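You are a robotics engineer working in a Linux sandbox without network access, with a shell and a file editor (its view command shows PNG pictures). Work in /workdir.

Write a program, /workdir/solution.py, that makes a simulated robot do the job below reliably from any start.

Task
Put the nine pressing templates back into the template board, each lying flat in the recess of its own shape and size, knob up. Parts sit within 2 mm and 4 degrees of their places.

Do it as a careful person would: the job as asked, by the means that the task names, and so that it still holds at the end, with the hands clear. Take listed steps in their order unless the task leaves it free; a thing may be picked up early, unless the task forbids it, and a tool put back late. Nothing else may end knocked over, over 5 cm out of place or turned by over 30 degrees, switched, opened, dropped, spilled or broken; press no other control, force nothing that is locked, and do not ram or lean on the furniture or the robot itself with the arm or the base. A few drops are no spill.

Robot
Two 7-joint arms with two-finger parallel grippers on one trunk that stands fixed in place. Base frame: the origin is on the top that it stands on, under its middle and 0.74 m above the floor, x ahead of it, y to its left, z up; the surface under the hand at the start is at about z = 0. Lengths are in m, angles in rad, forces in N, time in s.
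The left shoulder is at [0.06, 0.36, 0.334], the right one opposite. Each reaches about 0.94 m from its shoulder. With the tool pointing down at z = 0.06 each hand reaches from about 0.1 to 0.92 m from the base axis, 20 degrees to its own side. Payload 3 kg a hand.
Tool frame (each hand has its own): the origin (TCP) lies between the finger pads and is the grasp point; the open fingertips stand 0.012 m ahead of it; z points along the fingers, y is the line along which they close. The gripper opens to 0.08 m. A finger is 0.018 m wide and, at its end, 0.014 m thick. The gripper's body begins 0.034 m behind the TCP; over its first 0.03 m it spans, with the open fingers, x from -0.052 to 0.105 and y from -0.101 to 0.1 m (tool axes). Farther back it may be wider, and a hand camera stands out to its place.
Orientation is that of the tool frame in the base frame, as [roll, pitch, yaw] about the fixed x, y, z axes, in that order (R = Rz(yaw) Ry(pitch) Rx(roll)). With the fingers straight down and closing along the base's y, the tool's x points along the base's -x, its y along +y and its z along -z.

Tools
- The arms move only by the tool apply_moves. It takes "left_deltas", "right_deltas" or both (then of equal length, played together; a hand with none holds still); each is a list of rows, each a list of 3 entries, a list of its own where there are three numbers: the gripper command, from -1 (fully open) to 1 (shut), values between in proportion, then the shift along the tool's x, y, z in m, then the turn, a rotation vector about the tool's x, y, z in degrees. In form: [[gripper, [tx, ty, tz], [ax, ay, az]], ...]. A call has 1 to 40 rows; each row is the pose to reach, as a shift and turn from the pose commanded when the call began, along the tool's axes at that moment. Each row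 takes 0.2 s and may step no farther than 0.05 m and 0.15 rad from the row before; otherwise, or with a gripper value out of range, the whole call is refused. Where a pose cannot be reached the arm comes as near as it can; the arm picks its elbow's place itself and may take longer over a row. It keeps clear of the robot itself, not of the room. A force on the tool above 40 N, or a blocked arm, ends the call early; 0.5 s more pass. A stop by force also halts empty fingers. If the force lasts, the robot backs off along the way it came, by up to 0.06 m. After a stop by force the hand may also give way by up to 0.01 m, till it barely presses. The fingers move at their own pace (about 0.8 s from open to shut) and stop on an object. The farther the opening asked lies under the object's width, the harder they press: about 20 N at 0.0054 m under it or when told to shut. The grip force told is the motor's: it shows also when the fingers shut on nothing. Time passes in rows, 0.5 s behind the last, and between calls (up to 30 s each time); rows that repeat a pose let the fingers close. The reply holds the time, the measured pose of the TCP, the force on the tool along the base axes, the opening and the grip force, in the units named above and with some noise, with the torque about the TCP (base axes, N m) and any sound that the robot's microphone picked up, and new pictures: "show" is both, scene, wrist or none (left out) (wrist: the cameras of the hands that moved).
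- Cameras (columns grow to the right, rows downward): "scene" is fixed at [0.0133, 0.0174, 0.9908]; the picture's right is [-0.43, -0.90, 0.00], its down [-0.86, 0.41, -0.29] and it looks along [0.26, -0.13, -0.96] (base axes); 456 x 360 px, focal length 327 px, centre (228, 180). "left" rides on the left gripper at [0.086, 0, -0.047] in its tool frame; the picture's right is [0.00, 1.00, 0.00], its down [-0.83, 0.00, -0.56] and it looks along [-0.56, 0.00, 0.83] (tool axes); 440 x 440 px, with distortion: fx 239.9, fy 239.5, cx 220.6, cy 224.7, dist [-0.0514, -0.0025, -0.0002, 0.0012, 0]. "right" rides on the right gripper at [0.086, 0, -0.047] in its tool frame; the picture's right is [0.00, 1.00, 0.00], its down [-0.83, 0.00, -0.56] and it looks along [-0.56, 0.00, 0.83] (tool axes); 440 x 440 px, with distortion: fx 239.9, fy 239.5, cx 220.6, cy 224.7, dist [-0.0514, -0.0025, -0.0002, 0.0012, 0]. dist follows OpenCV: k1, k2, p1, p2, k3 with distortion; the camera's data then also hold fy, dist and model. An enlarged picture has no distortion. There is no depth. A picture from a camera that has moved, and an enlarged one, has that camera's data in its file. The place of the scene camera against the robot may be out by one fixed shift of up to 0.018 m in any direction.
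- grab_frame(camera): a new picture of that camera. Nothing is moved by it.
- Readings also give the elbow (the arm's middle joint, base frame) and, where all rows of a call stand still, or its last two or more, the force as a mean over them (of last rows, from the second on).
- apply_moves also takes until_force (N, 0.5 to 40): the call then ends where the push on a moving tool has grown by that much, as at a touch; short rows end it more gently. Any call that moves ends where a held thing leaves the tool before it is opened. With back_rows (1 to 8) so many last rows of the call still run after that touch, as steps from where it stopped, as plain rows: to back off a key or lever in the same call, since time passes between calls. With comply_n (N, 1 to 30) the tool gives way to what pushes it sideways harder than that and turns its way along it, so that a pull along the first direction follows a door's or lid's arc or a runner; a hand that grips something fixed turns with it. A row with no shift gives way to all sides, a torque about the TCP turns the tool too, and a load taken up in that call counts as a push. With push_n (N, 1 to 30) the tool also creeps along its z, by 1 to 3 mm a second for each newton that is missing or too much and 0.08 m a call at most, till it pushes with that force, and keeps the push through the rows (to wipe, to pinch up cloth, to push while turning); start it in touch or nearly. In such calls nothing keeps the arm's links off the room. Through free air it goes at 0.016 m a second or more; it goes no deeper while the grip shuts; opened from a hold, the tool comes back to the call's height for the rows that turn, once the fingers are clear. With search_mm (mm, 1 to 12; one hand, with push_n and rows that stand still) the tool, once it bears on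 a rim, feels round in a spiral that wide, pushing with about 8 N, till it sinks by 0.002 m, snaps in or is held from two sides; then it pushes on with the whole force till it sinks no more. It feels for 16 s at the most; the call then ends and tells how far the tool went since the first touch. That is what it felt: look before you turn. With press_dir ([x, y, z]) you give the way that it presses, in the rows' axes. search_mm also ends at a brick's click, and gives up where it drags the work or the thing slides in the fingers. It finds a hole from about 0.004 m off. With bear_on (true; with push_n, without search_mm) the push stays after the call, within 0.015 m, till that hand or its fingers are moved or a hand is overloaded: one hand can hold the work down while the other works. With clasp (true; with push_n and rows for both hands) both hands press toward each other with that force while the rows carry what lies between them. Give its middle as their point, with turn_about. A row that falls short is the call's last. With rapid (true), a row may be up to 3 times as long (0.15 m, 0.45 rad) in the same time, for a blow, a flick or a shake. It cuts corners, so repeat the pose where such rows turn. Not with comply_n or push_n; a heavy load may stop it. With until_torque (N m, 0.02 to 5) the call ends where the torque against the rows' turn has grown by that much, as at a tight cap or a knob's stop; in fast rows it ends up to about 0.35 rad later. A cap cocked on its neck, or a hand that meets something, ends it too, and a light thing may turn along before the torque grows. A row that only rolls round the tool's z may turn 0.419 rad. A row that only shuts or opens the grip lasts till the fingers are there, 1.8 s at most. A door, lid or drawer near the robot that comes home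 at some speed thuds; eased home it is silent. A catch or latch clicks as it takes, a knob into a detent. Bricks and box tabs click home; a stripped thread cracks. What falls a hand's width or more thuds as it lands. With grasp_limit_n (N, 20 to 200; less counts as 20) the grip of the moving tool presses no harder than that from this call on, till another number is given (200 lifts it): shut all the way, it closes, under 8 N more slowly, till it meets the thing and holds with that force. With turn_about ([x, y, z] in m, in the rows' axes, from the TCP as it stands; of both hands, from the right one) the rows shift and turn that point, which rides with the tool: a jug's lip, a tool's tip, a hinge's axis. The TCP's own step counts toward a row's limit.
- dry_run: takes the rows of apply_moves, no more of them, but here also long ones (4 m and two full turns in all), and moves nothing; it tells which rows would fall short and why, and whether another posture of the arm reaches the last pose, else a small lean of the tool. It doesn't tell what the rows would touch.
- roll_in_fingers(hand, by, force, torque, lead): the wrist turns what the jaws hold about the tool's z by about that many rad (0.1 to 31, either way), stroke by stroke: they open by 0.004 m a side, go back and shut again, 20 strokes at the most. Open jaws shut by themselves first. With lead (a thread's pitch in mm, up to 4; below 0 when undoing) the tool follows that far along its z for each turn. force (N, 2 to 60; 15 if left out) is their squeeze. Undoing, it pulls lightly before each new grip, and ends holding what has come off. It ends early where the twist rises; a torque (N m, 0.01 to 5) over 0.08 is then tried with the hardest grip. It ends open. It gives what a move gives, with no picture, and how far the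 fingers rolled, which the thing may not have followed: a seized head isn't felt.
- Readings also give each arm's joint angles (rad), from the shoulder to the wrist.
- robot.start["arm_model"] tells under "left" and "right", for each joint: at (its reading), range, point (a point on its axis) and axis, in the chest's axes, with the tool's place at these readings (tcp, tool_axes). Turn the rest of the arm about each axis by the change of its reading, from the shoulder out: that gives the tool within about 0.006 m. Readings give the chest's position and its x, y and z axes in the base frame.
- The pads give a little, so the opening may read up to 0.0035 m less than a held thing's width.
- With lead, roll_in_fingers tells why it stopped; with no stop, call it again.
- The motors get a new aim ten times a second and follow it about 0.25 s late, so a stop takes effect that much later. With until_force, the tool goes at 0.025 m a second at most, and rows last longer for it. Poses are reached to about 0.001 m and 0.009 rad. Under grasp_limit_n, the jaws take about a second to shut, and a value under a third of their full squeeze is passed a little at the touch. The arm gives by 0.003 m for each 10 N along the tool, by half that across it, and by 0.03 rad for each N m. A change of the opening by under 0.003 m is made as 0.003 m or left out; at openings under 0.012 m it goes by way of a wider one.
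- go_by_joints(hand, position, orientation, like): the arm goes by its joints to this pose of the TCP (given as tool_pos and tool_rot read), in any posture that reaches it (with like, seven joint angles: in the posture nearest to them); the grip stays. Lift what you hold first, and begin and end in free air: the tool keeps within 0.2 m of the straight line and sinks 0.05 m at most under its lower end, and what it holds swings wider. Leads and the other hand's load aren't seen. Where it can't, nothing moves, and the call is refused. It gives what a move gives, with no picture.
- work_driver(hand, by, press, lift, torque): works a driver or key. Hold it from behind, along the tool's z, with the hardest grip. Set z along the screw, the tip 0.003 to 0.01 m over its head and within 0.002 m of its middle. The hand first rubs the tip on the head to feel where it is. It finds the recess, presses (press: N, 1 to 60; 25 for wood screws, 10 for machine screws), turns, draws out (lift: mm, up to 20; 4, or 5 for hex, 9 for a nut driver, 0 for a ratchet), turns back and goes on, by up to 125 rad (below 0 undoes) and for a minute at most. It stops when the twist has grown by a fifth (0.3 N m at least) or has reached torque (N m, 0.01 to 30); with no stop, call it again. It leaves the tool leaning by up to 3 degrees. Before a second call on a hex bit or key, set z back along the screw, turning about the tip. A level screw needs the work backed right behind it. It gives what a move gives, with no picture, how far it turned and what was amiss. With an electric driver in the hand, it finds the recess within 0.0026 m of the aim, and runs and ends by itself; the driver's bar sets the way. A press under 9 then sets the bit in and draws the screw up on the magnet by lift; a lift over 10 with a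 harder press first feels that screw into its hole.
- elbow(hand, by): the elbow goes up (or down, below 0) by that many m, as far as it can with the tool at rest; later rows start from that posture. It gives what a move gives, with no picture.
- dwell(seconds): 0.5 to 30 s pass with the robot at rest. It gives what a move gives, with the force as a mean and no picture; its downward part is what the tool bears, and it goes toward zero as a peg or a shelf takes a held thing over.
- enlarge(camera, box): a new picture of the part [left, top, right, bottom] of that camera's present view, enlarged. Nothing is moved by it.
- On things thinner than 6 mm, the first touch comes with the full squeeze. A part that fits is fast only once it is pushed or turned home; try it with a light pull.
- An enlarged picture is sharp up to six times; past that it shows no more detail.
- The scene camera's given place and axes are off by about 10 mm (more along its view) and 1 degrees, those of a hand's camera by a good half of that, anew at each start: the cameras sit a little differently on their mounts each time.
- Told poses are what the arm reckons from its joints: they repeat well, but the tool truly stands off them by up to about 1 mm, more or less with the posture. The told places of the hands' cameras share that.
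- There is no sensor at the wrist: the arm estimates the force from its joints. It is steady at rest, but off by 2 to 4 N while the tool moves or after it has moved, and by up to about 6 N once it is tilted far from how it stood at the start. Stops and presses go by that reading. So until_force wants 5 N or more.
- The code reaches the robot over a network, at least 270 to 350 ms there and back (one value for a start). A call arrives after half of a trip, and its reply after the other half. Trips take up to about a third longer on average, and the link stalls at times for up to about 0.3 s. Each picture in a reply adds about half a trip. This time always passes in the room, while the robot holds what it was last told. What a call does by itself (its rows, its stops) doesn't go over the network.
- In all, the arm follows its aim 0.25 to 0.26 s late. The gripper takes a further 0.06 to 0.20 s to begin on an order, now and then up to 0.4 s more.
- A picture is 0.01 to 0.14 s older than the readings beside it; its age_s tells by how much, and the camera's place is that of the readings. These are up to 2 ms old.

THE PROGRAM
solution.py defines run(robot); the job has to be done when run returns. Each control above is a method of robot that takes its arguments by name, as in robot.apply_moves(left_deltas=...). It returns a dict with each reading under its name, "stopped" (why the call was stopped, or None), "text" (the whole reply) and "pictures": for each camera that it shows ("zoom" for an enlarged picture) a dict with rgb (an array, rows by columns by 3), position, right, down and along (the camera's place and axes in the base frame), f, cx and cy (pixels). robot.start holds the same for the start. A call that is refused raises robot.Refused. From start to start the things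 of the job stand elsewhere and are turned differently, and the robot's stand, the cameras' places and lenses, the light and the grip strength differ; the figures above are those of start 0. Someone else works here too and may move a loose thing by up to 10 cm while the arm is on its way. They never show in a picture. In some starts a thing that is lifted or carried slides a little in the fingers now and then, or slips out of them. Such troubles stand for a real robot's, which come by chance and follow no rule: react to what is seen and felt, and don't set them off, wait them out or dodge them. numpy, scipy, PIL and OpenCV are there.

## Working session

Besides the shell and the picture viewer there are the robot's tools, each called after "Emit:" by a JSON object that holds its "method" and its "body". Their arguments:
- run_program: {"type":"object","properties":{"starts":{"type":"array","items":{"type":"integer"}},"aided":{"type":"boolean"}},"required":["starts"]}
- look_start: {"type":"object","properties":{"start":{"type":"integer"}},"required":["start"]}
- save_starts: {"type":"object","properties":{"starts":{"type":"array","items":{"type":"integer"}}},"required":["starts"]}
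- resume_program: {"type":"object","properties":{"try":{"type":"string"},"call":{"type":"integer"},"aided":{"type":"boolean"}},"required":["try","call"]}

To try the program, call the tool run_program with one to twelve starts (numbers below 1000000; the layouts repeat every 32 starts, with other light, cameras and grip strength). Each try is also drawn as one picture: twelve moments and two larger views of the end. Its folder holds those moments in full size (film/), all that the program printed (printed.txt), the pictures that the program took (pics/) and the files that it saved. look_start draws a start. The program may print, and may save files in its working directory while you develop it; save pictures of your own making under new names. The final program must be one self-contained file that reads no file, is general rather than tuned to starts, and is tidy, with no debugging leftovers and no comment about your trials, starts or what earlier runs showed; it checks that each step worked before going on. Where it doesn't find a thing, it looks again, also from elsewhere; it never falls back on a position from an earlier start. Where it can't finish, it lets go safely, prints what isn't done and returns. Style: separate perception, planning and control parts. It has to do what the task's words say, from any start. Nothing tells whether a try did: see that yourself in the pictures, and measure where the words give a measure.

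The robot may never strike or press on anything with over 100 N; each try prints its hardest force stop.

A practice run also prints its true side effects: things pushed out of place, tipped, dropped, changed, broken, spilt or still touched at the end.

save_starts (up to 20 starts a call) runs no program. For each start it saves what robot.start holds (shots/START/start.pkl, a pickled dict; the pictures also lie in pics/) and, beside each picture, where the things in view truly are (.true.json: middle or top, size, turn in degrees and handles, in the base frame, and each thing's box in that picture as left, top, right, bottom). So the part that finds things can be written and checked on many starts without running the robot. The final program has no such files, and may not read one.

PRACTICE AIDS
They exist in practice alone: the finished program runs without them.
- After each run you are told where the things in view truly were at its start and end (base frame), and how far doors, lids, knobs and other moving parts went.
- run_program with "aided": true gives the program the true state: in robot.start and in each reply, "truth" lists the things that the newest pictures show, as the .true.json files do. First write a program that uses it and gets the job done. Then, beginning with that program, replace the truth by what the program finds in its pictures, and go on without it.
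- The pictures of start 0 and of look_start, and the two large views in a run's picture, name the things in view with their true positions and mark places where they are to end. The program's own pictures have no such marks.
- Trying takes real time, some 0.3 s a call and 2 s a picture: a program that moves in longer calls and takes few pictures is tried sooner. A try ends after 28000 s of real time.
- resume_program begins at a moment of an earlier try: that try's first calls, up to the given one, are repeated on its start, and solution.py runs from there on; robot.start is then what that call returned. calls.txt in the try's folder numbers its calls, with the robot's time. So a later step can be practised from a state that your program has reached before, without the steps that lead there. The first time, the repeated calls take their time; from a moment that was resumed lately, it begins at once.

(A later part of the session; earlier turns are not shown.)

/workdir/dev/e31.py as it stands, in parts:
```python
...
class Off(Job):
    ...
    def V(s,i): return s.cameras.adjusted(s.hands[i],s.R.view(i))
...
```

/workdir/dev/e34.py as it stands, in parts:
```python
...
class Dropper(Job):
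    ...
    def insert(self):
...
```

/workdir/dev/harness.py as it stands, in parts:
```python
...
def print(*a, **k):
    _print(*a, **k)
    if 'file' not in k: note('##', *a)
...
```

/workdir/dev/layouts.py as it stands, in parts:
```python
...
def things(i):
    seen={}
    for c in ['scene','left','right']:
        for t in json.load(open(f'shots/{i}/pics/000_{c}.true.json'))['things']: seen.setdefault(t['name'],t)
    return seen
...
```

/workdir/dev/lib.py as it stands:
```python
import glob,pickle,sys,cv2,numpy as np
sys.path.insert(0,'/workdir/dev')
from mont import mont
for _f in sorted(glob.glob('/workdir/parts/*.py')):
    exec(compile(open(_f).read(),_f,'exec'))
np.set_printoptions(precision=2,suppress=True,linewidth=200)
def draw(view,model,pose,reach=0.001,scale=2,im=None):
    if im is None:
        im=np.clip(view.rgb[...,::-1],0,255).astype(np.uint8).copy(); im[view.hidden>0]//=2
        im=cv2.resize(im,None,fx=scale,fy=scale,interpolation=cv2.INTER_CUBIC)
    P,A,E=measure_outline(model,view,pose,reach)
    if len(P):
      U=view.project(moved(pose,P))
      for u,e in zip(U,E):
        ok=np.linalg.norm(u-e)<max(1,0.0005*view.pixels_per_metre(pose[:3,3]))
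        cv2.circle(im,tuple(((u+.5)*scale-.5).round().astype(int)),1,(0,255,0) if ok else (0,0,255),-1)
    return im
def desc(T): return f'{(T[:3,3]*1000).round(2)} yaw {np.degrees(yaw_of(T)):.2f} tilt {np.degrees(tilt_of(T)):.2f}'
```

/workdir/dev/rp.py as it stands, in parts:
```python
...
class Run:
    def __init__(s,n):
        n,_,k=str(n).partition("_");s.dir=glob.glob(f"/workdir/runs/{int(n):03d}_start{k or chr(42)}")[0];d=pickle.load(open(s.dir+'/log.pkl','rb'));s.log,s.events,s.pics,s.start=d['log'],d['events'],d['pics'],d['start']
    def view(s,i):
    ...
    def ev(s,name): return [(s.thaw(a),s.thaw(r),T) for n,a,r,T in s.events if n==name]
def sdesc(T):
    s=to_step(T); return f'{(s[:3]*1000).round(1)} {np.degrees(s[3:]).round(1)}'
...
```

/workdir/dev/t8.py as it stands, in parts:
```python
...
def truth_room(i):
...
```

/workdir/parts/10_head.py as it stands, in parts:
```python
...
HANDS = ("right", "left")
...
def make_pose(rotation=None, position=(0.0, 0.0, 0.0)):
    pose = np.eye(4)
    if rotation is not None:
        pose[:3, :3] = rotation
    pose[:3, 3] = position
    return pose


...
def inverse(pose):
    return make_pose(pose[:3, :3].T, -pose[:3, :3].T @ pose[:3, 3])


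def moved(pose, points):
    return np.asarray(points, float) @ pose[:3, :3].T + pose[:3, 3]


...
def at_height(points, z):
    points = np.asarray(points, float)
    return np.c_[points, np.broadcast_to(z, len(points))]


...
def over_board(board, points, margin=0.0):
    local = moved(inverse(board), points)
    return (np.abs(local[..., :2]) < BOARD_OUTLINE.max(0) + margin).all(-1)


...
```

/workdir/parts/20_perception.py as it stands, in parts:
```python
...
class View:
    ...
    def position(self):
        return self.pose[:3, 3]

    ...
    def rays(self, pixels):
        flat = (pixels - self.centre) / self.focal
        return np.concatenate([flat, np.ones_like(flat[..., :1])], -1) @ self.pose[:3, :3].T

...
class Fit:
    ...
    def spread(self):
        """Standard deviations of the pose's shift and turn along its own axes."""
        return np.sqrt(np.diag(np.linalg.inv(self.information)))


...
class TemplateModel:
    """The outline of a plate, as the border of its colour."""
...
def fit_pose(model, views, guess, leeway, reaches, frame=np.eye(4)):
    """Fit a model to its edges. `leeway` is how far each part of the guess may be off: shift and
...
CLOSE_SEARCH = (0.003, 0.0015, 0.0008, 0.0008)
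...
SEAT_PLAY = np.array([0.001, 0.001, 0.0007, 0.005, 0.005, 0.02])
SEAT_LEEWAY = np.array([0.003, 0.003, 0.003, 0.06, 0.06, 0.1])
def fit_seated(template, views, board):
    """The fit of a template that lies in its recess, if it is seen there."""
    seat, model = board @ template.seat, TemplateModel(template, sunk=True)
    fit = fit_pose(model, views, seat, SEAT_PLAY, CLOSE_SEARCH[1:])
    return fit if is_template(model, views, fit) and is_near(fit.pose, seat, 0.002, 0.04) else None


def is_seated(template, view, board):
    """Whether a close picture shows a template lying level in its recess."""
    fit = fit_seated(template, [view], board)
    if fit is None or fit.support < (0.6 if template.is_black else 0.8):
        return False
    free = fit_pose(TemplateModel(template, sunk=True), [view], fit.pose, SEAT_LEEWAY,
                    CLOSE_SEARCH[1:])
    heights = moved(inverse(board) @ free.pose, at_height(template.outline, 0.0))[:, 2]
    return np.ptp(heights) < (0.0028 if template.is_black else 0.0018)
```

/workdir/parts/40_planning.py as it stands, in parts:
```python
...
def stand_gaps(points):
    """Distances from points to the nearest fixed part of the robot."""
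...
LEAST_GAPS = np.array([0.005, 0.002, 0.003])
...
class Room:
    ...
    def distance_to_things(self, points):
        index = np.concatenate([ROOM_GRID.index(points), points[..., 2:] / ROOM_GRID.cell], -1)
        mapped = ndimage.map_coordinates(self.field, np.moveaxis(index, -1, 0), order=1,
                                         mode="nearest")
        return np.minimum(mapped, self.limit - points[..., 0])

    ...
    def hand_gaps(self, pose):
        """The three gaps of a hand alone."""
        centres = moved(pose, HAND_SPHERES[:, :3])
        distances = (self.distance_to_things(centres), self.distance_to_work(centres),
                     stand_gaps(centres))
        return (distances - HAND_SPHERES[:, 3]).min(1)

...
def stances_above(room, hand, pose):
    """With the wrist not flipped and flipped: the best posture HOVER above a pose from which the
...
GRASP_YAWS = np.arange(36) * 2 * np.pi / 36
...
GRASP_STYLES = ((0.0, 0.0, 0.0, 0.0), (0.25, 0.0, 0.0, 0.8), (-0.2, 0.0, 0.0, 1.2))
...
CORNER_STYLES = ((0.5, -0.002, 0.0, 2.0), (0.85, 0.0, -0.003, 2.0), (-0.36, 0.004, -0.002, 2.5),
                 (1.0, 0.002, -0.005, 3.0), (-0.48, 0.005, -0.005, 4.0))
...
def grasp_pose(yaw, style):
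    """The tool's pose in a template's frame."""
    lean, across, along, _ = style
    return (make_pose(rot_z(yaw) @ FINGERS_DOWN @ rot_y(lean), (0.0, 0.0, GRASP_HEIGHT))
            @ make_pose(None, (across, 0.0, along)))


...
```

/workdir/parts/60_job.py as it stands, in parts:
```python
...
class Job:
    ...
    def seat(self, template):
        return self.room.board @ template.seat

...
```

View /workdir/view/b.png

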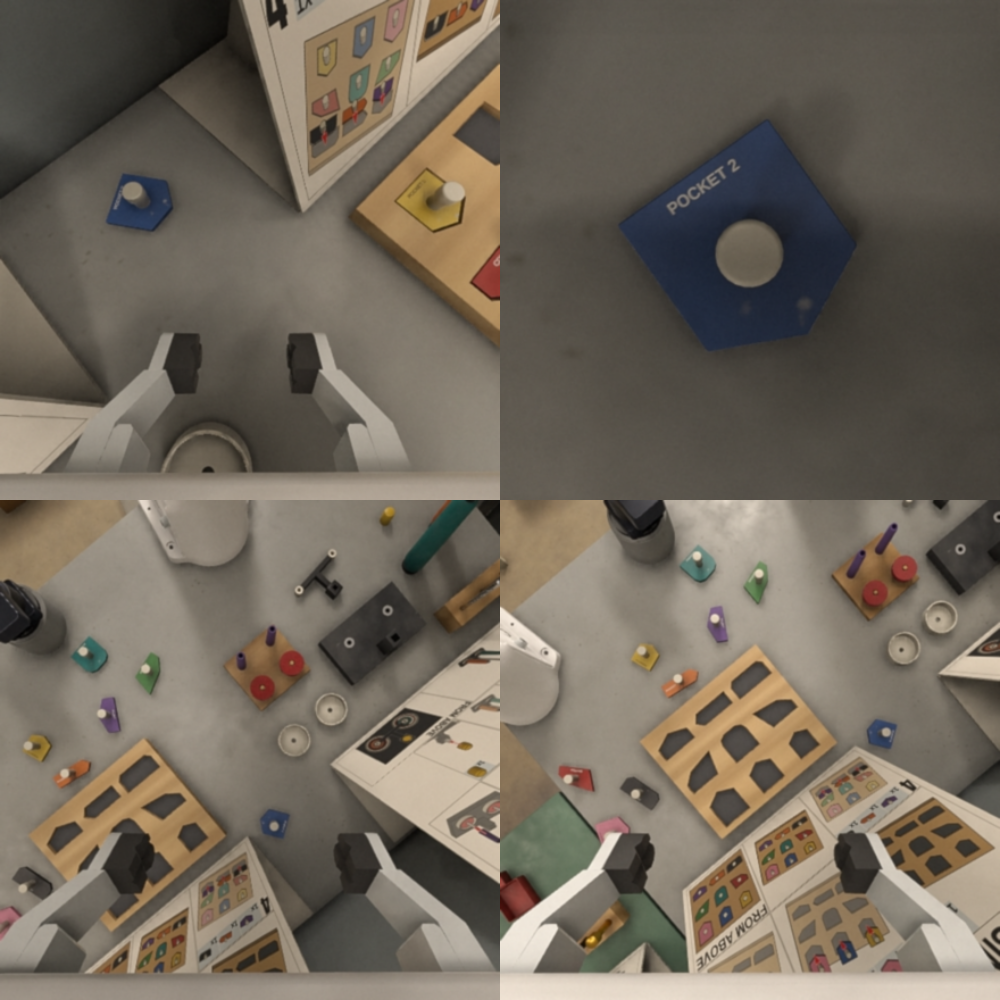

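```bash
cd /workdir; cat > dev/e36.py <<'EOF'
from t8 import *
rng=np.random.default_rng(0);n=0;bad=[]
def feasible(r,p,styles,dy=(0,)):
    for style in styles:
        for d in dy:
          for yaw in GRASP_YAWS:
            g=p@grasp_pose(yaw,style)@make_pose(None,(0,d,0))
            if (r.hand_gaps(g)<LEAST_GAPS).any(): continue
            for h in HANDS:
                if any(s.joints is not None for s in stances_above(r,h,g)): return True
    return False
for i in range(32):
    r,poses=truth_room(i)
    for t,p in poses.items():
        r.knobs=np.array([moved(q,(0,0,0.016)) for u,q in poses.items() if u is not t])
        for k in range(6):
            a=rng.uniform(0,6.283);q=make_pose(None,rng.uniform(0.05,0.1)*np.array([np.cos(a),np.sin(a),0]))@p
            P=moved(q,at_height(np.r_[t.outline,[(0,0)]],0.003))
            if r.distance_to_things(P).min()<0.005 or over_board(r.board,P,0.005).any() or stand_gaps(P).min()<-0.02 or cdist(P,r.knobs).min()<0.035: continue
            n+=1
            if not feasible(r,q,GRASP_STYLES+CORNER_STYLES):
                o=feasible(r,q,GRASP_STYLES+CORNER_STYLES,(-0.028,0.028));l=r.limit;r.limit+=0.02;o2=feasible(r,q,GRASP_STYLES+CORNER_STYLES,(0,-0.028,0.028));r.limit=l
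                bad.append((o,o2));print(i,t.name,q[:2,3],(q[:2,3]-r.board[:2,3]),o,o2,flush=True)
print(n,len(bad),np.sum(bad,0))
EOF
time python3 dev/e36.py; cd dev; python3 - <<'EOF'
from e31 import *
R=Run('19_0');J=Off(R);v=J.V(132)
for px in [(3,195),(80,143),(158,88),(225,37)]:
    r=v.rays(np.array(px)*v.size[0]/500);print(v.position-r*v.position[2]/r[2])
EOF
```

```text
2 green collar [ 0.07 -0.02] [-0.33  0.08] True True
7 flap [0.07 0.02] [-0.33  0.11] True True
8 red collar [ 0.11 -0.26] [-0.29  0.06] False False
10 green collar [0.07 0.01] [-0.33  0.11] True True
10 flap [ 0.04 -0.03] [-0.36  0.07] False False
11 large pocket [ 0.05 -0.  ] [-0.34  0.11] False False
11 red collar [ 0.17 -0.41] [-0.23 -0.3 ] True True
11 red collar [ 0.17 -0.4 ] [-0.22 -0.28] True True
14 flap [ 0.07 -0.02] [-0.33  0.15] True True
17 small pocket [ 0.17 -0.39] [-0.22 -0.26] True True
17 small pocket [ 0.16 -0.31] [-0.23 -0.18] False False
17 red collar [ 0.16 -0.3 ] [-0.23 -0.16] True True
19 flap [ 0.07 -0.03] [-0.32  0.1 ] True True
20 placket [ 0.07 -0.02] [-0.33  0.1 ] True True
22 cuff [ 0.66 -0.37] [ 0.26 -0.24] True True
26 placket [0.06 0.03] [-0.34  0.25] True True
26 placket [0.06 0.01] [-0.34  0.24] True True
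29 large pocket [ 0.13 -0.45] [-0.26 -0.17] True True
29 placket [ 0.14 -0.27] [-0.25  0.01] True True
30 flap [ 0.17 -0.36] [-0.23 -0.2 ] False False
31 placket [ 0.15 -0.32] [-0.25 -0.2 ] False False
1057 21 [15 15]
[0.74 0.22 0.  ]
[0.74 0.14 0.  ]
[0.74 0.05 0.  ]
[ 0.74 -0.05  0.  ]
real	0m25.854s
user	0m24.742s
sys	0m1.217s
```

```bash
cd /workdir; python3 - <<'EOF'
import sys;sys.path.insert(0,'dev')
from t8 import *
out=[]
for i in range(32):
    T=things(i);b=T['template board']['centre'][0]
    out.append([round(max(t['centre'][0]+t['size'][1]/2 for n,t in T.items() if 'leaflet' in n)-b,3),round(b,3)])
print(out)
EOF
cd dev; python3 v1.py 19_0 33 34 86 87 93 94 ; sed -n 1,20p v1.py
```

```text
from rp import *
r=Run(sys.argv[1])
ims=[]
for i in map(int,sys.argv[2:]):
    p,png,a=r.pics[i]; im=cv2.imdecode(png,1)[...,::-1].copy()
    ims.append(label(cv2.resize(im,(520,520),interpolation=cv2.INTER_CUBIC),f'{i} f{p["f"]:.0f} {im.shape[0]}'))
cv2.imwrite('../view/a.png',mont(ims,3))Traceback (most recent call last):
  File "<stdin>", line 6, in <module>
ValueError: max() iterable argument is empty
```

```bash
cd /workdir; python3 - <<'EOF'
import sys;sys.path.insert(0,'dev')
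from t8 import *
out=[]
for i in range(32):
    T=things(i);b=T['template board']['centre'][0]
    out.append((i,round(max([t['centre'][0]+t['size'][1]/2 for n,t in T.items() if 'leaflet' in n]+[0])-b,3),round(b,3)))
print(out)
EOF
```

```text
[(0, 0.337, 0.4), (1, 0.33, 0.408), (2, 0.342, 0.396), (3, 0.332, 0.406), (4, -0.364, 0.364), (5, 0.341, 0.35), (6, 0.336, 0.402), (7, 0.333, 0.407), (8, 0.339, 0.4), (9, 0.33, 0.408), (10, 0.334, 0.401), (11, 0.339, 0.396), (12, 0.367, 0.315), (13, 0.36, 0.378), (14, 0.338, 0.4), (15, 0.329, 0.41), (16, 0.347, 0.384), (17, 0.345, 0.393), (18, 0.338, 0.4), (19, 0.336, 0.393), (20, 0.338, 0.399), (21, 0.329, 0.409), (22, 0.334, 0.404), (23, 0.344, 0.391), (24, 0.34, 0.398), (25, 0.342, 0.396), (26, -0.402, 0.402), (27, 0.334, 0.36), (28, 0.331, 0.407), (29, 0.333, 0.391), (30, 0.338, 0.4), (31, 0.338, 0.4)]
```

View /workdir/view/a.png

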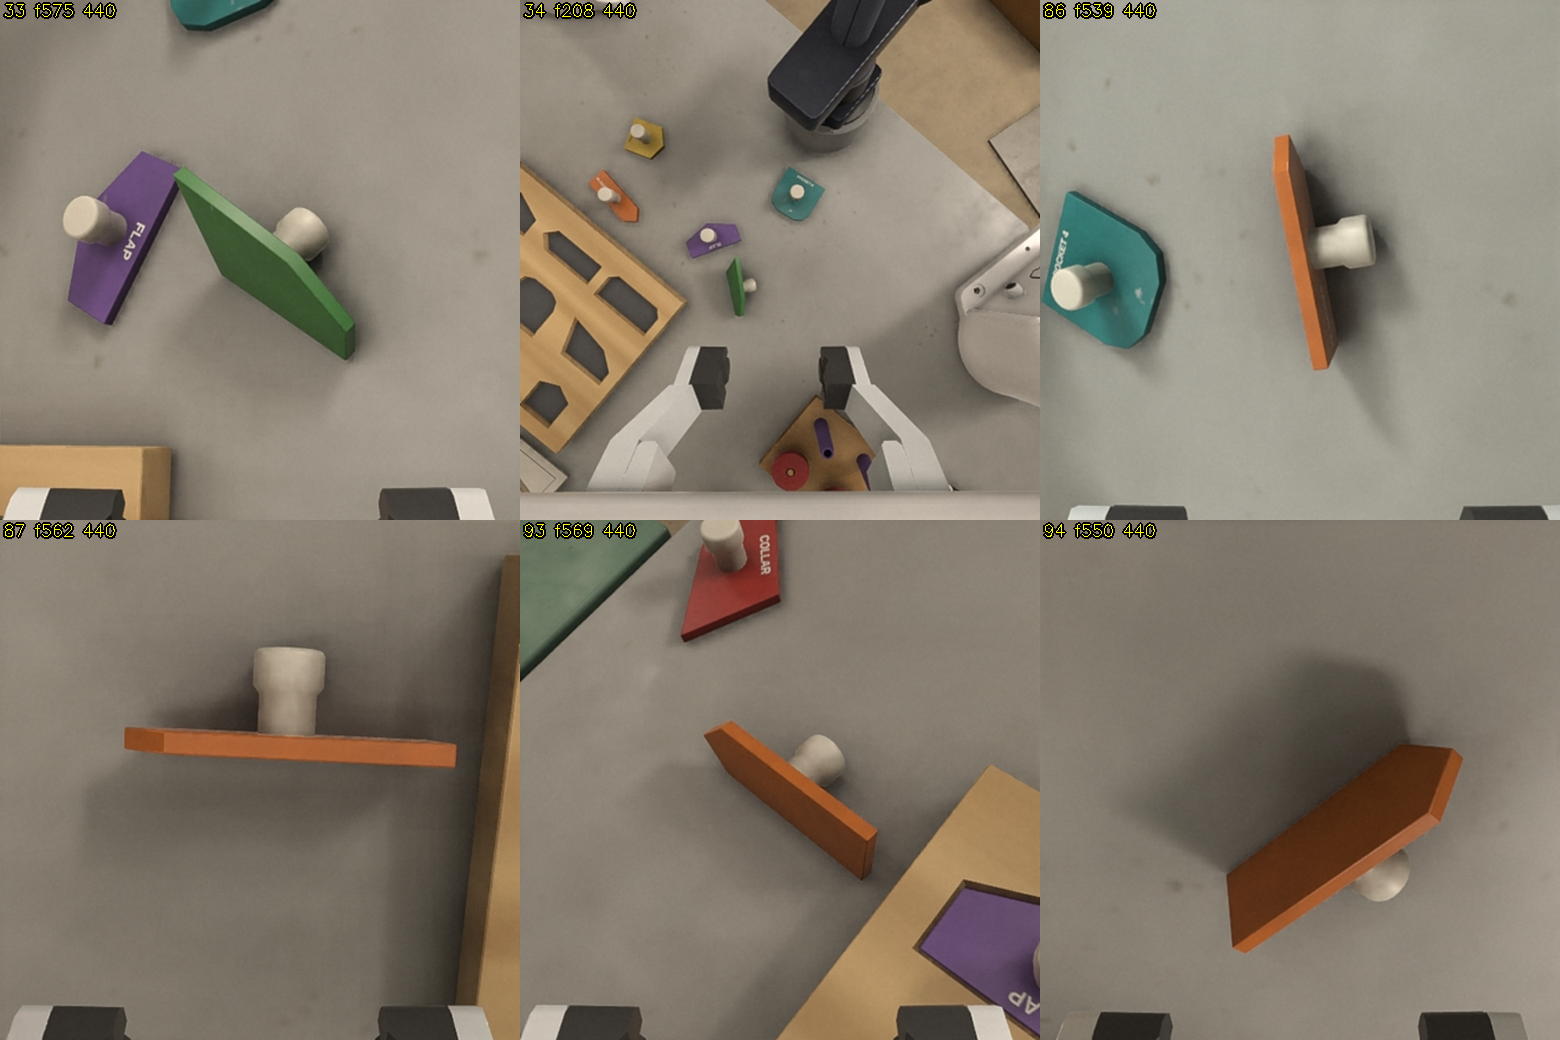

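```bash
cd /workdir/dev; python3 - <<'EOF'
from rp import *
R=Run('19_0')
for a,b in ((106,113),(133,141),(163,168),(190,195),(325,333),(733,738)):
    for i in range(a,b):
        n,k,r=R.log[i]
        if isinstance(r,dict) and 'right_force' in r: print(i,n,len(k.get('right_deltas',[])),r['time_s'],np.array(r['right_tool_pos'])*1000,r['right_force'],r['right_gripper_width'],r['right_gripper_force'],(r['stopped'] or '')[:50], [l for l in r['text'].split('\n') if 'sound' in l])
    print()
print(R.log[138][2]['text'][:900])
EOF
```

```text
106 go_by_joints 0 198.9 [177.8  76.6  99.6] [1.3, -2.3, 1.8] 0.038 0.2  []
108 apply_moves 5 201.1 [200.5  60.2  54.7] [0.3, -2.7, 1.5] 0.038 0.0  []
109 apply_moves 2 202.4 [200.4  60.1  54.9] [0.6, -2.4, 1.5] 0.038 0.0  []
110 apply_moves 2 203.6 [199.3  60.7  54.7] [1.1, -2.2, 1.0] 0.038 0.2  []
111 apply_moves 2 204.8 [200.8  61.3  56.1] [0.3, -2.3, 0.2] 0.038 0.1  []
112 apply_moves 7 207.1 [176.5  78.3 105.4] [0.9, -2.0, -0.1] 0.038 0.1  []

133 apply_moves 2 239.1 [200.4  60.1  55.9] [-0.6, -2.4, 0.8] 0.038 0.0  []
134 apply_moves 2 240.3 [199.7  60.5  54.9] [-0.2, -2.6, 1.3] 0.038 0.0  []
135 apply_moves 2 241.6 [200.6  60.3  55.8] [-0.5, -2.2, 0.7] 0.038 0.1  []
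136 apply_moves 7 243.8 [209.4  53.6  35.1] [-0.5, -1.6, 1.5] 0.038 0.1  []
137 apply_moves 1 245.4 [209.4  53.6  35.2] [-0.6, -1.6, 1.6] 0.0043 19.5  []
138 apply_moves 8 247.1 [195.2  64.6  72. ] [1.1, -4.2, -0.3] 0.0 15.4 stopped in row 5 (right hand): the held thing left []
139 apply_moves 1 248.6 [195.1  64.4  72. ] [1.0, -4.5, -0.3] 0.038 0.1  []
140 apply_moves 6 250.7 [178.   76.4 105.5] [1.5, -3.0, -0.5] 0.038 0.1  []

163 apply_moves 2 285.2 [200.9  54.6  54.9] [-1.3, -3.1, 0.3] 0.038 0.0  []
164 apply_moves 7 287.5 [210.3  45.8  35.1] [-1.1, -1.6, 0.8] 0.038 0.0  []
165 apply_moves 1 289.0 [210.2  45.9  35.2] [-1.0, -1.6, 0.7] 0.0046 19.8  []
166 apply_moves 8 290.6 [193.2  59.1  77.6] [-0.3, -2.1, -2.2] 0.0 15.5 stopped in row 5 (right hand): the held thing left []
167 apply_moves 1 292.3 [193.2  58.9  77.5] [-0.1, -1.9, -1.6] 0.038 0.1  []

190 apply_moves 2 329.1 [201.1  41.2  55.2] [0.3, -1.7, 0.7] 0.038 0.1  []
191 apply_moves 2 330.4 [202.6  41.9  54.2] [-0.3, -2.0, 0.8] 0.038 0.0  []
192 apply_moves 2 331.7 [202.2  40.7  55.2] [0.2, -1.7, 0.2] 0.038 0.1  []
193 apply_moves 7 333.9 [211.4  34.8  35.4] [-0.6, -2.4, 0.9] 0.038 0.0  []
194 apply_moves 1 335.3 [211.3  34.8  35.4] [-0.5, -2.4, 1.0] 0.0043 20.0  []

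325 apply_moves 7 552.2 [225.9  36.4  33.9] [-0.9, -2.1, 1.8] 0.038 0.0  []
326 apply_moves 1 553.7 [225.8  36.3  34. ] [-0.5, -1.8, 1.9] 0.0043 20.2  []
327 apply_moves 8 556.1 [189.2  40.9  98.8] [0.1, -2.5, -1.1] 0.0043 19.8  []
328 go_by_joints 0 561.2 [ 401.8 -220.3  140. ] [0.9, 2.7, -0.6] 0.0043 20.6  []
329 go_by_joints 0 564.0 [ 406.  -332.7  103.4] [0.2, 4.6, -0.7] 0.0043 20.4  []
331 apply_moves 6 566.1 [ 350.5 -332.7   54. ] [0.4, 3.6, -1.5] 0.0 16.1 stopped in row 6 (right hand): the held thing left []
332 apply_moves 1 567.5 [ 350.6 -332.8   54.2] [0.3, 3.6, -1.5] 0.038 0.0  []

733 apply_moves 2 1291.4 [ 50.2 126.2  42.4] [-0.7, 1.7, 0.2] 0.0383 0.0  []
734 apply_moves 6 1293.5 [ 49.8 126.1  23.2] [0.1, 0.9, 1.1] 0.0383 0.0  []
735 apply_moves 1 1294.9 [ 49.8 126.   23.3] [0.0, 0.8, 1.5] 0.0149 20.2  []
736 apply_moves 8 1296.8 [ 49.4 126.4  79.1] [1.0, 0.4, -1.6] 0.0 13.9 stopped in row 7 (right hand): the held thing left []
737 apply_moves 1 1298.2 [ 49.3 126.4  79.2] [1.3, 0.3, -1.2] 0.038 0.1  []

time_s: 247.1
left_tool_pos: [0.3838, 0.5585, 0.4438]
left_tool_rot: [-3.142, 0.0, -2.595]
left_force: [0.9, 0.5, 0.1]
left_ft_torque: [0.04, 0.1, -0.01]
left_gripper_width: 0.0799
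left_gripper_force: 0.1
left_joint angles: [-0.183, -0.599, -0.286, 2.334, -0.162, 1.389, 0.154]
left_elbow: [-0.0549, 0.3619, 0.64]
right_tool_pos: [0.1952, 0.0646, 0.072]
right_tool_rot: [-2.6, 0.0, -2.185]
right_force: [1.1, -4.2, -0.3]
right_ft_torque: [0.07, 0.06, 0.02]
right_gripper_width: 0.0
right_gripper_force: 15.4
right_joint angles: [1.22, 0.351, 0.169, 2.363, -0.768, 0.843, 1.068]
right_elbow: [0.111, -0.1819, 0.6029]
right joints allow a turn about the tool's z of: [1.047, -4.887]
chest position: [-0.0001, 0.0001, 0.3341]
chest axes: [[1.0, 0.0, 0.0], [0.0, 1.0, 0.0], [0.0, 0.0, 1.0]]
stopped in row 5 (right hand): the held thing left the tool; the commanded pose is now the measured one
```

```bash
cd /workdir/dev; cat > e37.py <<'EOF'
from rp import *
import os
rows=[]
for d in sorted(glob.glob('/workdir/runs/*')):
    if not os.path.exists(d+'/log.pkl'): continue
    n=os.path.basename(d).replace('start','')
    try: R=Run(n);E=R.ev('is_seated')
    except Exception as e: continue
    for (t,v,b),r,T in E:
        tr=T.get(t.name+' template');seat=b@t.seat;m=TemplateModel(t,sunk=True)
        f=fit_pose(m,[v],seat,SEAT_PLAY,CLOSE_SEARCH[1:]);g=fit_pose(m,[v],f.pose,SEAT_LEEWAY,CLOSE_SEARCH[1:])
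        h=moved(inverse(b)@g.pose,at_height(t.outline,0))[:,2];ok=fit_seated(t,[v],b) is not None
        true=tr and tr['centre'][2]<0.0265 and tr.get('tilt',0)<=1
        ray=(seat[:3,3]-v.position);ang=np.degrees(np.arccos(-ray[2]/np.linalg.norm(ray)))
        new=is_seated(t,v,b)
        if t.is_black or not true or not new: print(n,v.id,t.name[:6],'TRUE' if true else ('NO',tr and (tr['centre'][2],tr.get('tilt'))),'->',new,ok,f'sup {f.support:.2f} free {g.support:.2f} ptp {np.ptp(h)*1000:.1f} mean {h.mean()*1000+4.5:.1f} ang {ang:.0f} sd {np.degrees(g.spread()[3:5])}',sdesc(inverse(seat)@f.pose))
        rows.append((bool(true),new))
print(len(rows),sum(a for a,b in rows))
EOF
python3 e37.py
```

```text
Traceback (most recent call last):
  File "/workdir/dev/e37.py", line 11, in <module>
    f=fit_pose(m,[v],seat,SEAT_PLAY,CLOSE_SEARCH[1:]);g=fit_pose(m,[v],f.pose,SEAT_LEEWAY,CLOSE_SEARCH[1:])
  File "/workdir/parts/20_perception.py", line 314, in fit_pose
    outlines = [measure_outline(model, view, pose, reach) for view in views]
                ~~~~~~~~~~~~~~~^^^^^^^^^^^^^^^^^^^^^^^^^^
  File "/workdir/parts/20_perception.py", line 271, in measure_outline
    points, normals, inner = model.outline(view, pose)
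                             ~~~~~~~~~~~~~^^^^^^^^^^^^
  File "/workdir/parts/20_perception.py", line 178, in outline
    eye = moved(inverse(pose), view.position)
                               ^^^^^^^^^^^^^
AttributeError: 'list' object has no attribute 'position'
```

```bash
cd /workdir/dev; sed -i 's/^        tr=T.get(t.name+. template.);seat/        v=v[0] if isinstance(v,list) else v\n&/' e37.py; python3 e37.py
```

```text
012_0 22 cuff TRUE -> False False sup 0.89 free 0.93 ptp 0.6 mean -1.0 ang 32 sd [0.66 0.87] [ 0.7 -1.4 -0.9] [-0.1 -0.1  0.5]
012_0 68 medium ('NO', (0.03, 7)) -> False False sup 0.40 free 0.55 ptp 4.6 mean 0.4 ang 30 sd [1.84 1.7 ] [ 0.  -0.6 -0.1] [ 0.   0.  -0.8]
012_0 69 medium ('NO', (0.03, 7)) -> False False sup 0.38 free 0.75 ptp 5.7 mean 2.4 ang 31 sd [1.08 0.57] [-1.4  0.2  0.1] [ 0.   0.  -1.1]
012_0 72 medium ('NO', (0.03, 8)) -> False False sup 0.16 free 0.31 ptp 1.9 mean 2.2 ang 33 sd [3.25 2.86] [-0.1  0.   0. ] [-0.  -0.   0.3]
012_0 107 medium TRUE -> False True sup 0.71 free 0.63 ptp 0.4 mean -1.0 ang 33 sd [1.92 1.44] [-0.5  1.   0. ] [-0.  -0.1 -0. ]
012_0 107 red co TRUE -> False False sup 0.53 free 0.71 ptp 2.0 mean -0.9 ang 38 sd [1.92 1.08] [-0.1  0.4 -0.1] [-0.  -0.1 -0.1]
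012_0 107 round  TRUE -> False False sup 0.00 free 0.00 ptp 0.0 mean -0.0 ang 23 sd [3.44 3.44] [0. 0. 0.] [0. 0. 0.]
012_0 107 cuff TRUE -> False False sup 0.64 free 0.61 ptp 1.2 mean -0.5 ang 37 sd [2.36 0.92] [ 0.7  0.6 -0.3] [-0. -0. -0.]
012_0 111 small  TRUE -> False False sup 1.00 free 1.00 ptp 1.1 mean -0.7 ang 41 sd [1.55 1.47] [-0.9  0.1  0.1] [-0.  -0.   0.2]
012_0 111 medium TRUE -> False True sup 0.77 free 0.77 ptp 0.8 mean -1.2 ang 32 sd [1.78 1.26] [-0.4  1.1 -0. ] [-0.  -0.1 -0.1]
012_0 111 red co TRUE -> False True sup 0.74 free 0.73 ptp 1.8 mean -1.2 ang 36 sd [2.03 1.13] [-0.6  0.6  0. ] [-0.  -0.1 -0.5]
012_0 111 round  TRUE -> False False sup 0.00 free 0.00 ptp 0.0 mean -0.0 ang 22 sd [3.44 3.44] [0. 0. 0.] [0. 0. 0.]
012_0 111 cuff TRUE -> False False sup 0.65 free 0.63 ptp 0.7 mean -0.6 ang 35 sd [2.47 0.95] [ 0.8  0.8 -0.3] [-0.  -0.   0.2]
012_0 115 medium TRUE -> False True sup 0.73 free 0.68 ptp 0.9 mean -0.7 ang 32 sd [2.47 1.64] [-0.4  1.1  0. ] [-0.  -0.1  0. ]
012_0 115 red co TRUE -> False True sup 0.63 free 0.67 ptp 1.8 mean -1.5 ang 37 sd [2.01 1.41] [-0.5  0.7  0. ] [-0.  -0.1 -0.3]
012_0 115 round  TRUE -> False False sup 0.00 free 0.00 ptp 0.0 mean -0.0 ang 23 sd [3.44 3.44] [0. 0. 0.] [0. 0. 0.]
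012_0 115 cuff TRUE -> False False sup 0.62 free 0.62 ptp 0.6 mean -0.6 ang 36 sd [2.41 0.95] [ 0.6  0.9 -0.4] [-0.  -0.1 -0. ]
015_0 33 cuff TRUE -> True True sup 0.72 free 0.86 ptp 1.5 mean 2.1 ang 19 sd [1.64 1.05] [-0.2 -0.   0.6] [ 0.  -0.   0.6]
015_24 48 cuff TRUE -> True True sup 0.76 free 0.76 ptp 0.0 mean -0.0 ang 39 sd [0.61 1.05] [ 0.4 -0.3 -0.1] [ 0.  -0.   0.1]
015_24 65 cuff TRUE -> True True sup 0.93 free 0.98 ptp 2.3 mean -0.0 ang 2 sd [2.43 1.74] [ 0.3  0.4 -0.1] [-0.  0. -0.]
015_24 75 cuff TRUE -> True True sup 0.62 free 0.65 ptp 0.7 mean -0.4 ang 1 sd [2.59 2.72] [ 0.4  0.4 -0.1] [-0.  -0.   0.1]
015_24 77 cuff TRUE -> True True sup 0.85 free 0.85 ptp 0.2 mean -0.2 ang 32 sd [0.77 1.11] [ 0.2 -0.1 -0.2] [-0.  -0.   0.1]
015_24 84 cuff TRUE -> True True sup 0.92 free 0.96 ptp 1.9 mean -0.1 ang 2 sd [2.44 1.76] [ 0.3  0.4 -0.1] [-0.  0. -0.]
015_6 49 cuff TRUE -> True True sup 0.97 free 0.98 ptp 0.7 mean 2.1 ang 19 sd [1.59 1.01] [0.7 0.4 1.4] [ 0.1  0.1 -0.1]
017_12 56 cuff TRUE -> False True sup 0.82 free 0.93 ptp 3.8 mean 0.9 ang 19 sd [1.49 1.  ] [ 0.2  0.8 -0.1] [ 0.  -0.1  0.1]
017_12 60 cuff TRUE -> True True sup 1.00 free 1.00 ptp 1.4 mean 0.4 ang 43 sd [0.56 0.71] [0.2 0.3 0.6] [ 0.1 -0.2  0. ]
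017_12 145 cuff TRUE -> True True sup 0.80 free 0.99 ptp 1.6 mean 2.4 ang 42 sd [0.6  0.77] [0.3 0.8 0. ] [-0.1 -0.  -0. ]
017_12 153 cuff TRUE -> True True sup 0.69 free 0.80 ptp 1.4 mean 0.5 ang 42 sd [1.08 1.18] [ 0.5  1.  -0.2] [-0.1  0.   0.2]
017_12 158 cuff TRUE -> True True sup 0.61 free 0.75 ptp 1.2 mean 0.4 ang 42 sd [1.25 1.18] [-0.3  1.  -0.4] [-0. -0. -0.]
017_12 286 cuff TRUE -> True True sup 0.61 free 0.76 ptp 1.5 mean 0.4 ang 42 sd [1.25 1.15] [-0.3  1.1 -0.4] [-0. -0. -0.]
017_12 289 cuff TRUE -> False True sup 0.65 free 0.82 ptp 4.9 mean 1.9 ang 42 sd [0.78 1.09] [-0.4  0.9 -0.3] [-0. -0. -0.]
017_13 30 cuff TRUE -> True True sup 0.90 free 0.92 ptp 1.7 mean -0.7 ang 33 sd [1.15 0.65] [-0.8 -0.  -0.1] [0.1 0.1 0.2]
017_13 73 cuff TRUE -> True True sup 0.62 free 0.62 ptp 0.3 mean -0.6 ang 1 sd [2.52 3.1 ] [-0.5  0.5 -0.4] [-0.   0.   0.2]
017_20 68 cuff TRUE -> True True sup 0.93 free 0.96 ptp 0.2 mean 0.5 ang 29 sd [0.72 1.2 ] [-0.5 -0.8  0.2] [0.1 0.  0.1]
017_6 46 cuff TRUE -> True True sup 0.99 free 0.99 ptp 1.2 mean 1.1 ang 19 sd [1.78 0.97] [-0.1  0.3  1. ] [ 0.1  0.  -0.4]
018_24 168 cuff TRUE -> True True sup 0.82 free 0.83 ptp 0.1 mean 0.2 ang 31 sd [0.89 1.14] [-0.1  0.4  0.2] [0. 0. 0.]
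019_0 71 cuff TRUE -> True True sup 0.92 free 0.97 ptp 0.3 mean 1.4 ang 20 sd [0.98 1.57] [ 0.4 -0.3  0.6] [ 0.1 -0.   0.2]
019_0 148 cuff TRUE -> False True sup 0.92 free 0.98 ptp 5.7 mean 1.3 ang 1 sd [2.41 1.66] [ 0.5 -0.4  0.1] [ 0.  -0.   0.2]
152 149
```

```bash
cd /workdir && ls && wc -l parts/* && cat parts/10_head.py
```

```text
dev
parts
parts_017
parts_018
pics
runs
shots
solution.py
start0
view
   208 parts/10_head.py
   513 parts/20_perception.py
    83 parts/25_fallen.py
   175 parts/30_survey.py
   621 parts/40_planning.py
   156 parts/50_control.py
   622 parts/60_job.py
  2378 total
"""Put the nine pressing templates into their recesses in the template board.

Parts of this file:
  shapes      what the templates, the board and the hand look like
  perception  pictures -> poses of board and templates, camera mounts, heights
  planning    kinematics, clearances, grasps and routes
  control     the robot's calls
  the job     survey, pick, insert, check

Poses are 4 x 4 matrices in the base frame; lengths are in metres.
"""
import itertools
import math
from dataclasses import dataclass
from functools import partial, reduce

import cv2
import numpy as np
from scipy import ndimage
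from scipy.optimize import least_squares
from scipy.sparse.csgraph import dijkstra
from scipy.spatial.distance import cdist
from scipy.spatial.transform import Rotation

HANDS = ("right", "left")


# ---------------------------------------------------------------------------
# Shapes
# ---------------------------------------------------------------------------

def make_pose(rotation=None, position=(0.0, 0.0, 0.0)):
    pose = np.eye(4)
    if rotation is not None:
        pose[:3, :3] = rotation
    pose[:3, 3] = position
    return pose


def rot_z(angle):
    angle = np.asarray(angle, float)
    c, s, o = np.cos(angle), np.sin(angle), np.zeros_like(angle)
    return np.stack([c, -s, o, s, c, o, o, o, o + 1], -1).reshape(angle.shape + (3, 3))


def rot_y(angle):
    angle = np.asarray(angle, float)
    c, s, o = np.cos(angle), np.sin(angle), np.zeros_like(angle)
    return np.stack([c, o, s, o, o + 1, o, -s, o, c], -1).reshape(angle.shape + (3, 3))


def turn_toward(direction, goal, short_by=0.0):
    """The rotation that takes a unit vector the shortest way to another, or nearly so."""
    axis = np.cross(direction, goal)
    angle = math.atan2(np.linalg.norm(axis), np.dot(direction, goal)) - short_by
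    return Rotation.from_rotvec(angle * axis / max(np.linalg.norm(axis), 1e-9)).as_matrix()


def flat_pose(x, y, z, yaw):
    return make_pose(rot_z(yaw), (x, y, z))


def from_step(step):
    """Pose of a six-vector: shift, then rotation vector."""
    return make_pose(Rotation.from_rotvec(step[3:]).as_matrix(), step[:3])


def to_step(pose):
    return np.r_[pose[:3, 3], Rotation.from_matrix(pose[:3, :3]).as_rotvec()]


def inverse(pose):
    return make_pose(pose[:3, :3].T, -pose[:3, :3].T @ pose[:3, 3])


def moved(pose, points):
    return np.asarray(points, float) @ pose[:3, :3].T + pose[:3, 3]


def raised(pose, height):
    return make_pose(None, (0.0, 0.0, height)) @ pose


def yaw_of(pose):
    return math.atan2(pose[1, 0], pose[0, 0])


def levelled(pose, z):
    return flat_pose(*pose[:2, 3], z, yaw_of(pose))


def tilt_of(pose):
    return math.acos(np.clip(pose[2, 2], -1.0, 1.0))


def is_near(pose, other, distance, angle):
    step = to_step(inverse(pose) @ other)
    return np.linalg.norm(step[:3]) < distance and np.linalg.norm(step[3:]) < angle


def wrapped(angle):
    return (angle + np.pi) % (2 * np.pi) - np.pi


def at_height(points, z):
    points = np.asarray(points, float)
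    return np.c_[points, np.broadcast_to(z, len(points))]


def circle(radius, count=16):
    angles = np.arange(count) * 2 * np.pi / count
    return radius * np.c_[np.cos(angles), np.sin(angles)]


def box_corners(xs, ys, zs):
    return np.array([(x, y, z) for x in xs for y in ys for z in zs], float)


def border_samples(polygon, spacing):
    """Points along an anticlockwise polygon, clear of its corners, and their outward normals."""
    points, normals = [], []
    for start, end in zip(polygon, np.roll(polygon, -1, 0)):
        length = np.linalg.norm(end - start)
        along = (end - start) / length
        steps = np.linspace(0.002, length - 0.002, max(2, int(length / spacing)))
        points.append(start + steps[:, None] * along)
        normals.append(np.tile((along[1], -along[0]), (len(steps), 1)))
    return np.concatenate(points), np.concatenate(normals)


PLATE_THICKNESS = 0.004
KNOB_TOP = 0.024
KNOB_RADIUS = 0.008
BOARD_HEIGHT = 0.019
BOARD_OUTLINE = np.array([(-0.136, -0.115), (0.136, -0.115), (0.136, 0.115), (-0.136, 0.115)])
RECESS_DEPTH = 0.0045
# A recess wall from rim to felt: (distance outside the plate's outline, depth).
RECESS_WALL = np.array([(0.0015, 0.0), (0.00062, 0.0009), (0.00062, 0.0045)])
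WOOD_TINT = np.array([0.115, 0.30])


@dataclass(eq=False)
class Template:
    """A plate with a knob. Its frame lies under the knob, on the plate's underside."""
    name: str
    outline: np.ndarray   # anticlockwise, seen from above
    seat: np.ndarray      # its pose in the board's frame, whose origin is the middle of the top
    tint: np.ndarray      # colour against a grey ground; zero for the black one

    @property
    def is_black(self):
        return not self.tint.any()

    def plate_corners(self):
        return np.r_[at_height(self.outline, 0.0), at_height(self.outline, PLATE_THICKNESS)]


def define_template(name, column, row, tint, outline_mm):
    seat = flat_pose(0.088 * column, 0.074 * row, -RECESS_DEPTH, 0.0)
    return Template(name, np.array(outline_mm) / 1000, seat, np.array(tint, float))


TEMPLATES = [
    define_template("small pocket", -1, 1, (0.10, 0.70),
                    [(-20, 22), (-20, -12.2), (0, -22), (20, -12.2), (20, 22)]),
    define_template("medium pocket", 0, 1, (-0.17, -0.45),
                    [(-23.5, 25.5), (-23.5, -14.1), (0, -25.5), (23.5, -14.1), (23.5, 25.5)]),
    define_template("large pocket", 1, 1, (0.27, 0.02),
                    [(-27, 29), (-27, -16), (0, -29), (27, -16), (27, 29)]),
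    define_template("red collar", -1, 0, (0.52, 0.32),
                    [(-33, 19), (-33, 3), (-12, -13), (35, -21), (22, 19)]),
    define_template("round pocket", 0, 0, (-0.42, -0.27),
                    [(-26, 26), (-26, -11), (-22, -21), (-12, -26), (12, -26), (22, -21),
                     (26, -11), (26, 26)]),
    define_template("green collar", 1, 0, (-0.29, 0.18),
                    [(-22, 19), (-35, -21), (12, -13), (33, 3), (33, 19)]),
    define_template("cuff", -1, -1, (0.0, 0.0),
                    [(-36, 16), (-36, -8), (-28, -16), (28, -16), (36, -8), (36, 16)]),
    define_template("placket", 0, -1, (0.33, 0.50),
                    [(-36, 12), (-36, -12), (26, -12), (37, 0), (26, 12)]),
    define_template("flap", 1, -1, (0.15, -0.29),
                    [(-32, 16), (-32, -5), (0, -18), (32, -5), (32, 16)]),
]
KNOB_POINTS = np.r_[at_height(circle(KNOB_RADIUS), PLATE_THICKNESS),
                    at_height(circle(KNOB_RADIUS), KNOB_TOP)]


def over_board(board, points, margin=0.0):
    local = moved(inverse(board), points)
    return (np.abs(local[..., :2]) < BOARD_OUTLINE.max(0) + margin).all(-1)


FINGERTIP = 0.012
# The hand camera in the tool frame; its axes are the picture's right, its down and its view.
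HAND_CAMERA = make_pose(np.array([[0, 1, 0], [-0.828, 0, -0.5607], [-0.5607, 0, 0.828]]).T,
                        (0.0858, 0.0, -0.0476))


def gripper_solids(opening):
    """Convex point sets in the tool frame that hold what the hand camera sees of the hand."""
    solids = [box_corners((-0.03, 0.021), (-0.1, 0.1), (-0.038, -0.036))]
    for side in (-1, 1):
        inner = opening / 2
        pad = box_corners((-0.009, 0.009), side * (inner + np.array([0.0, 0.014])),
                          (-0.009, FINGERTIP - 0.001))
        root = box_corners((-0.011, 0.011), side * (inner + np.array([0.006, 0.034])), (-0.036,))
        solids += [pad, np.r_[pad[pad[:, 2] < 0], root]]
    return solids
```

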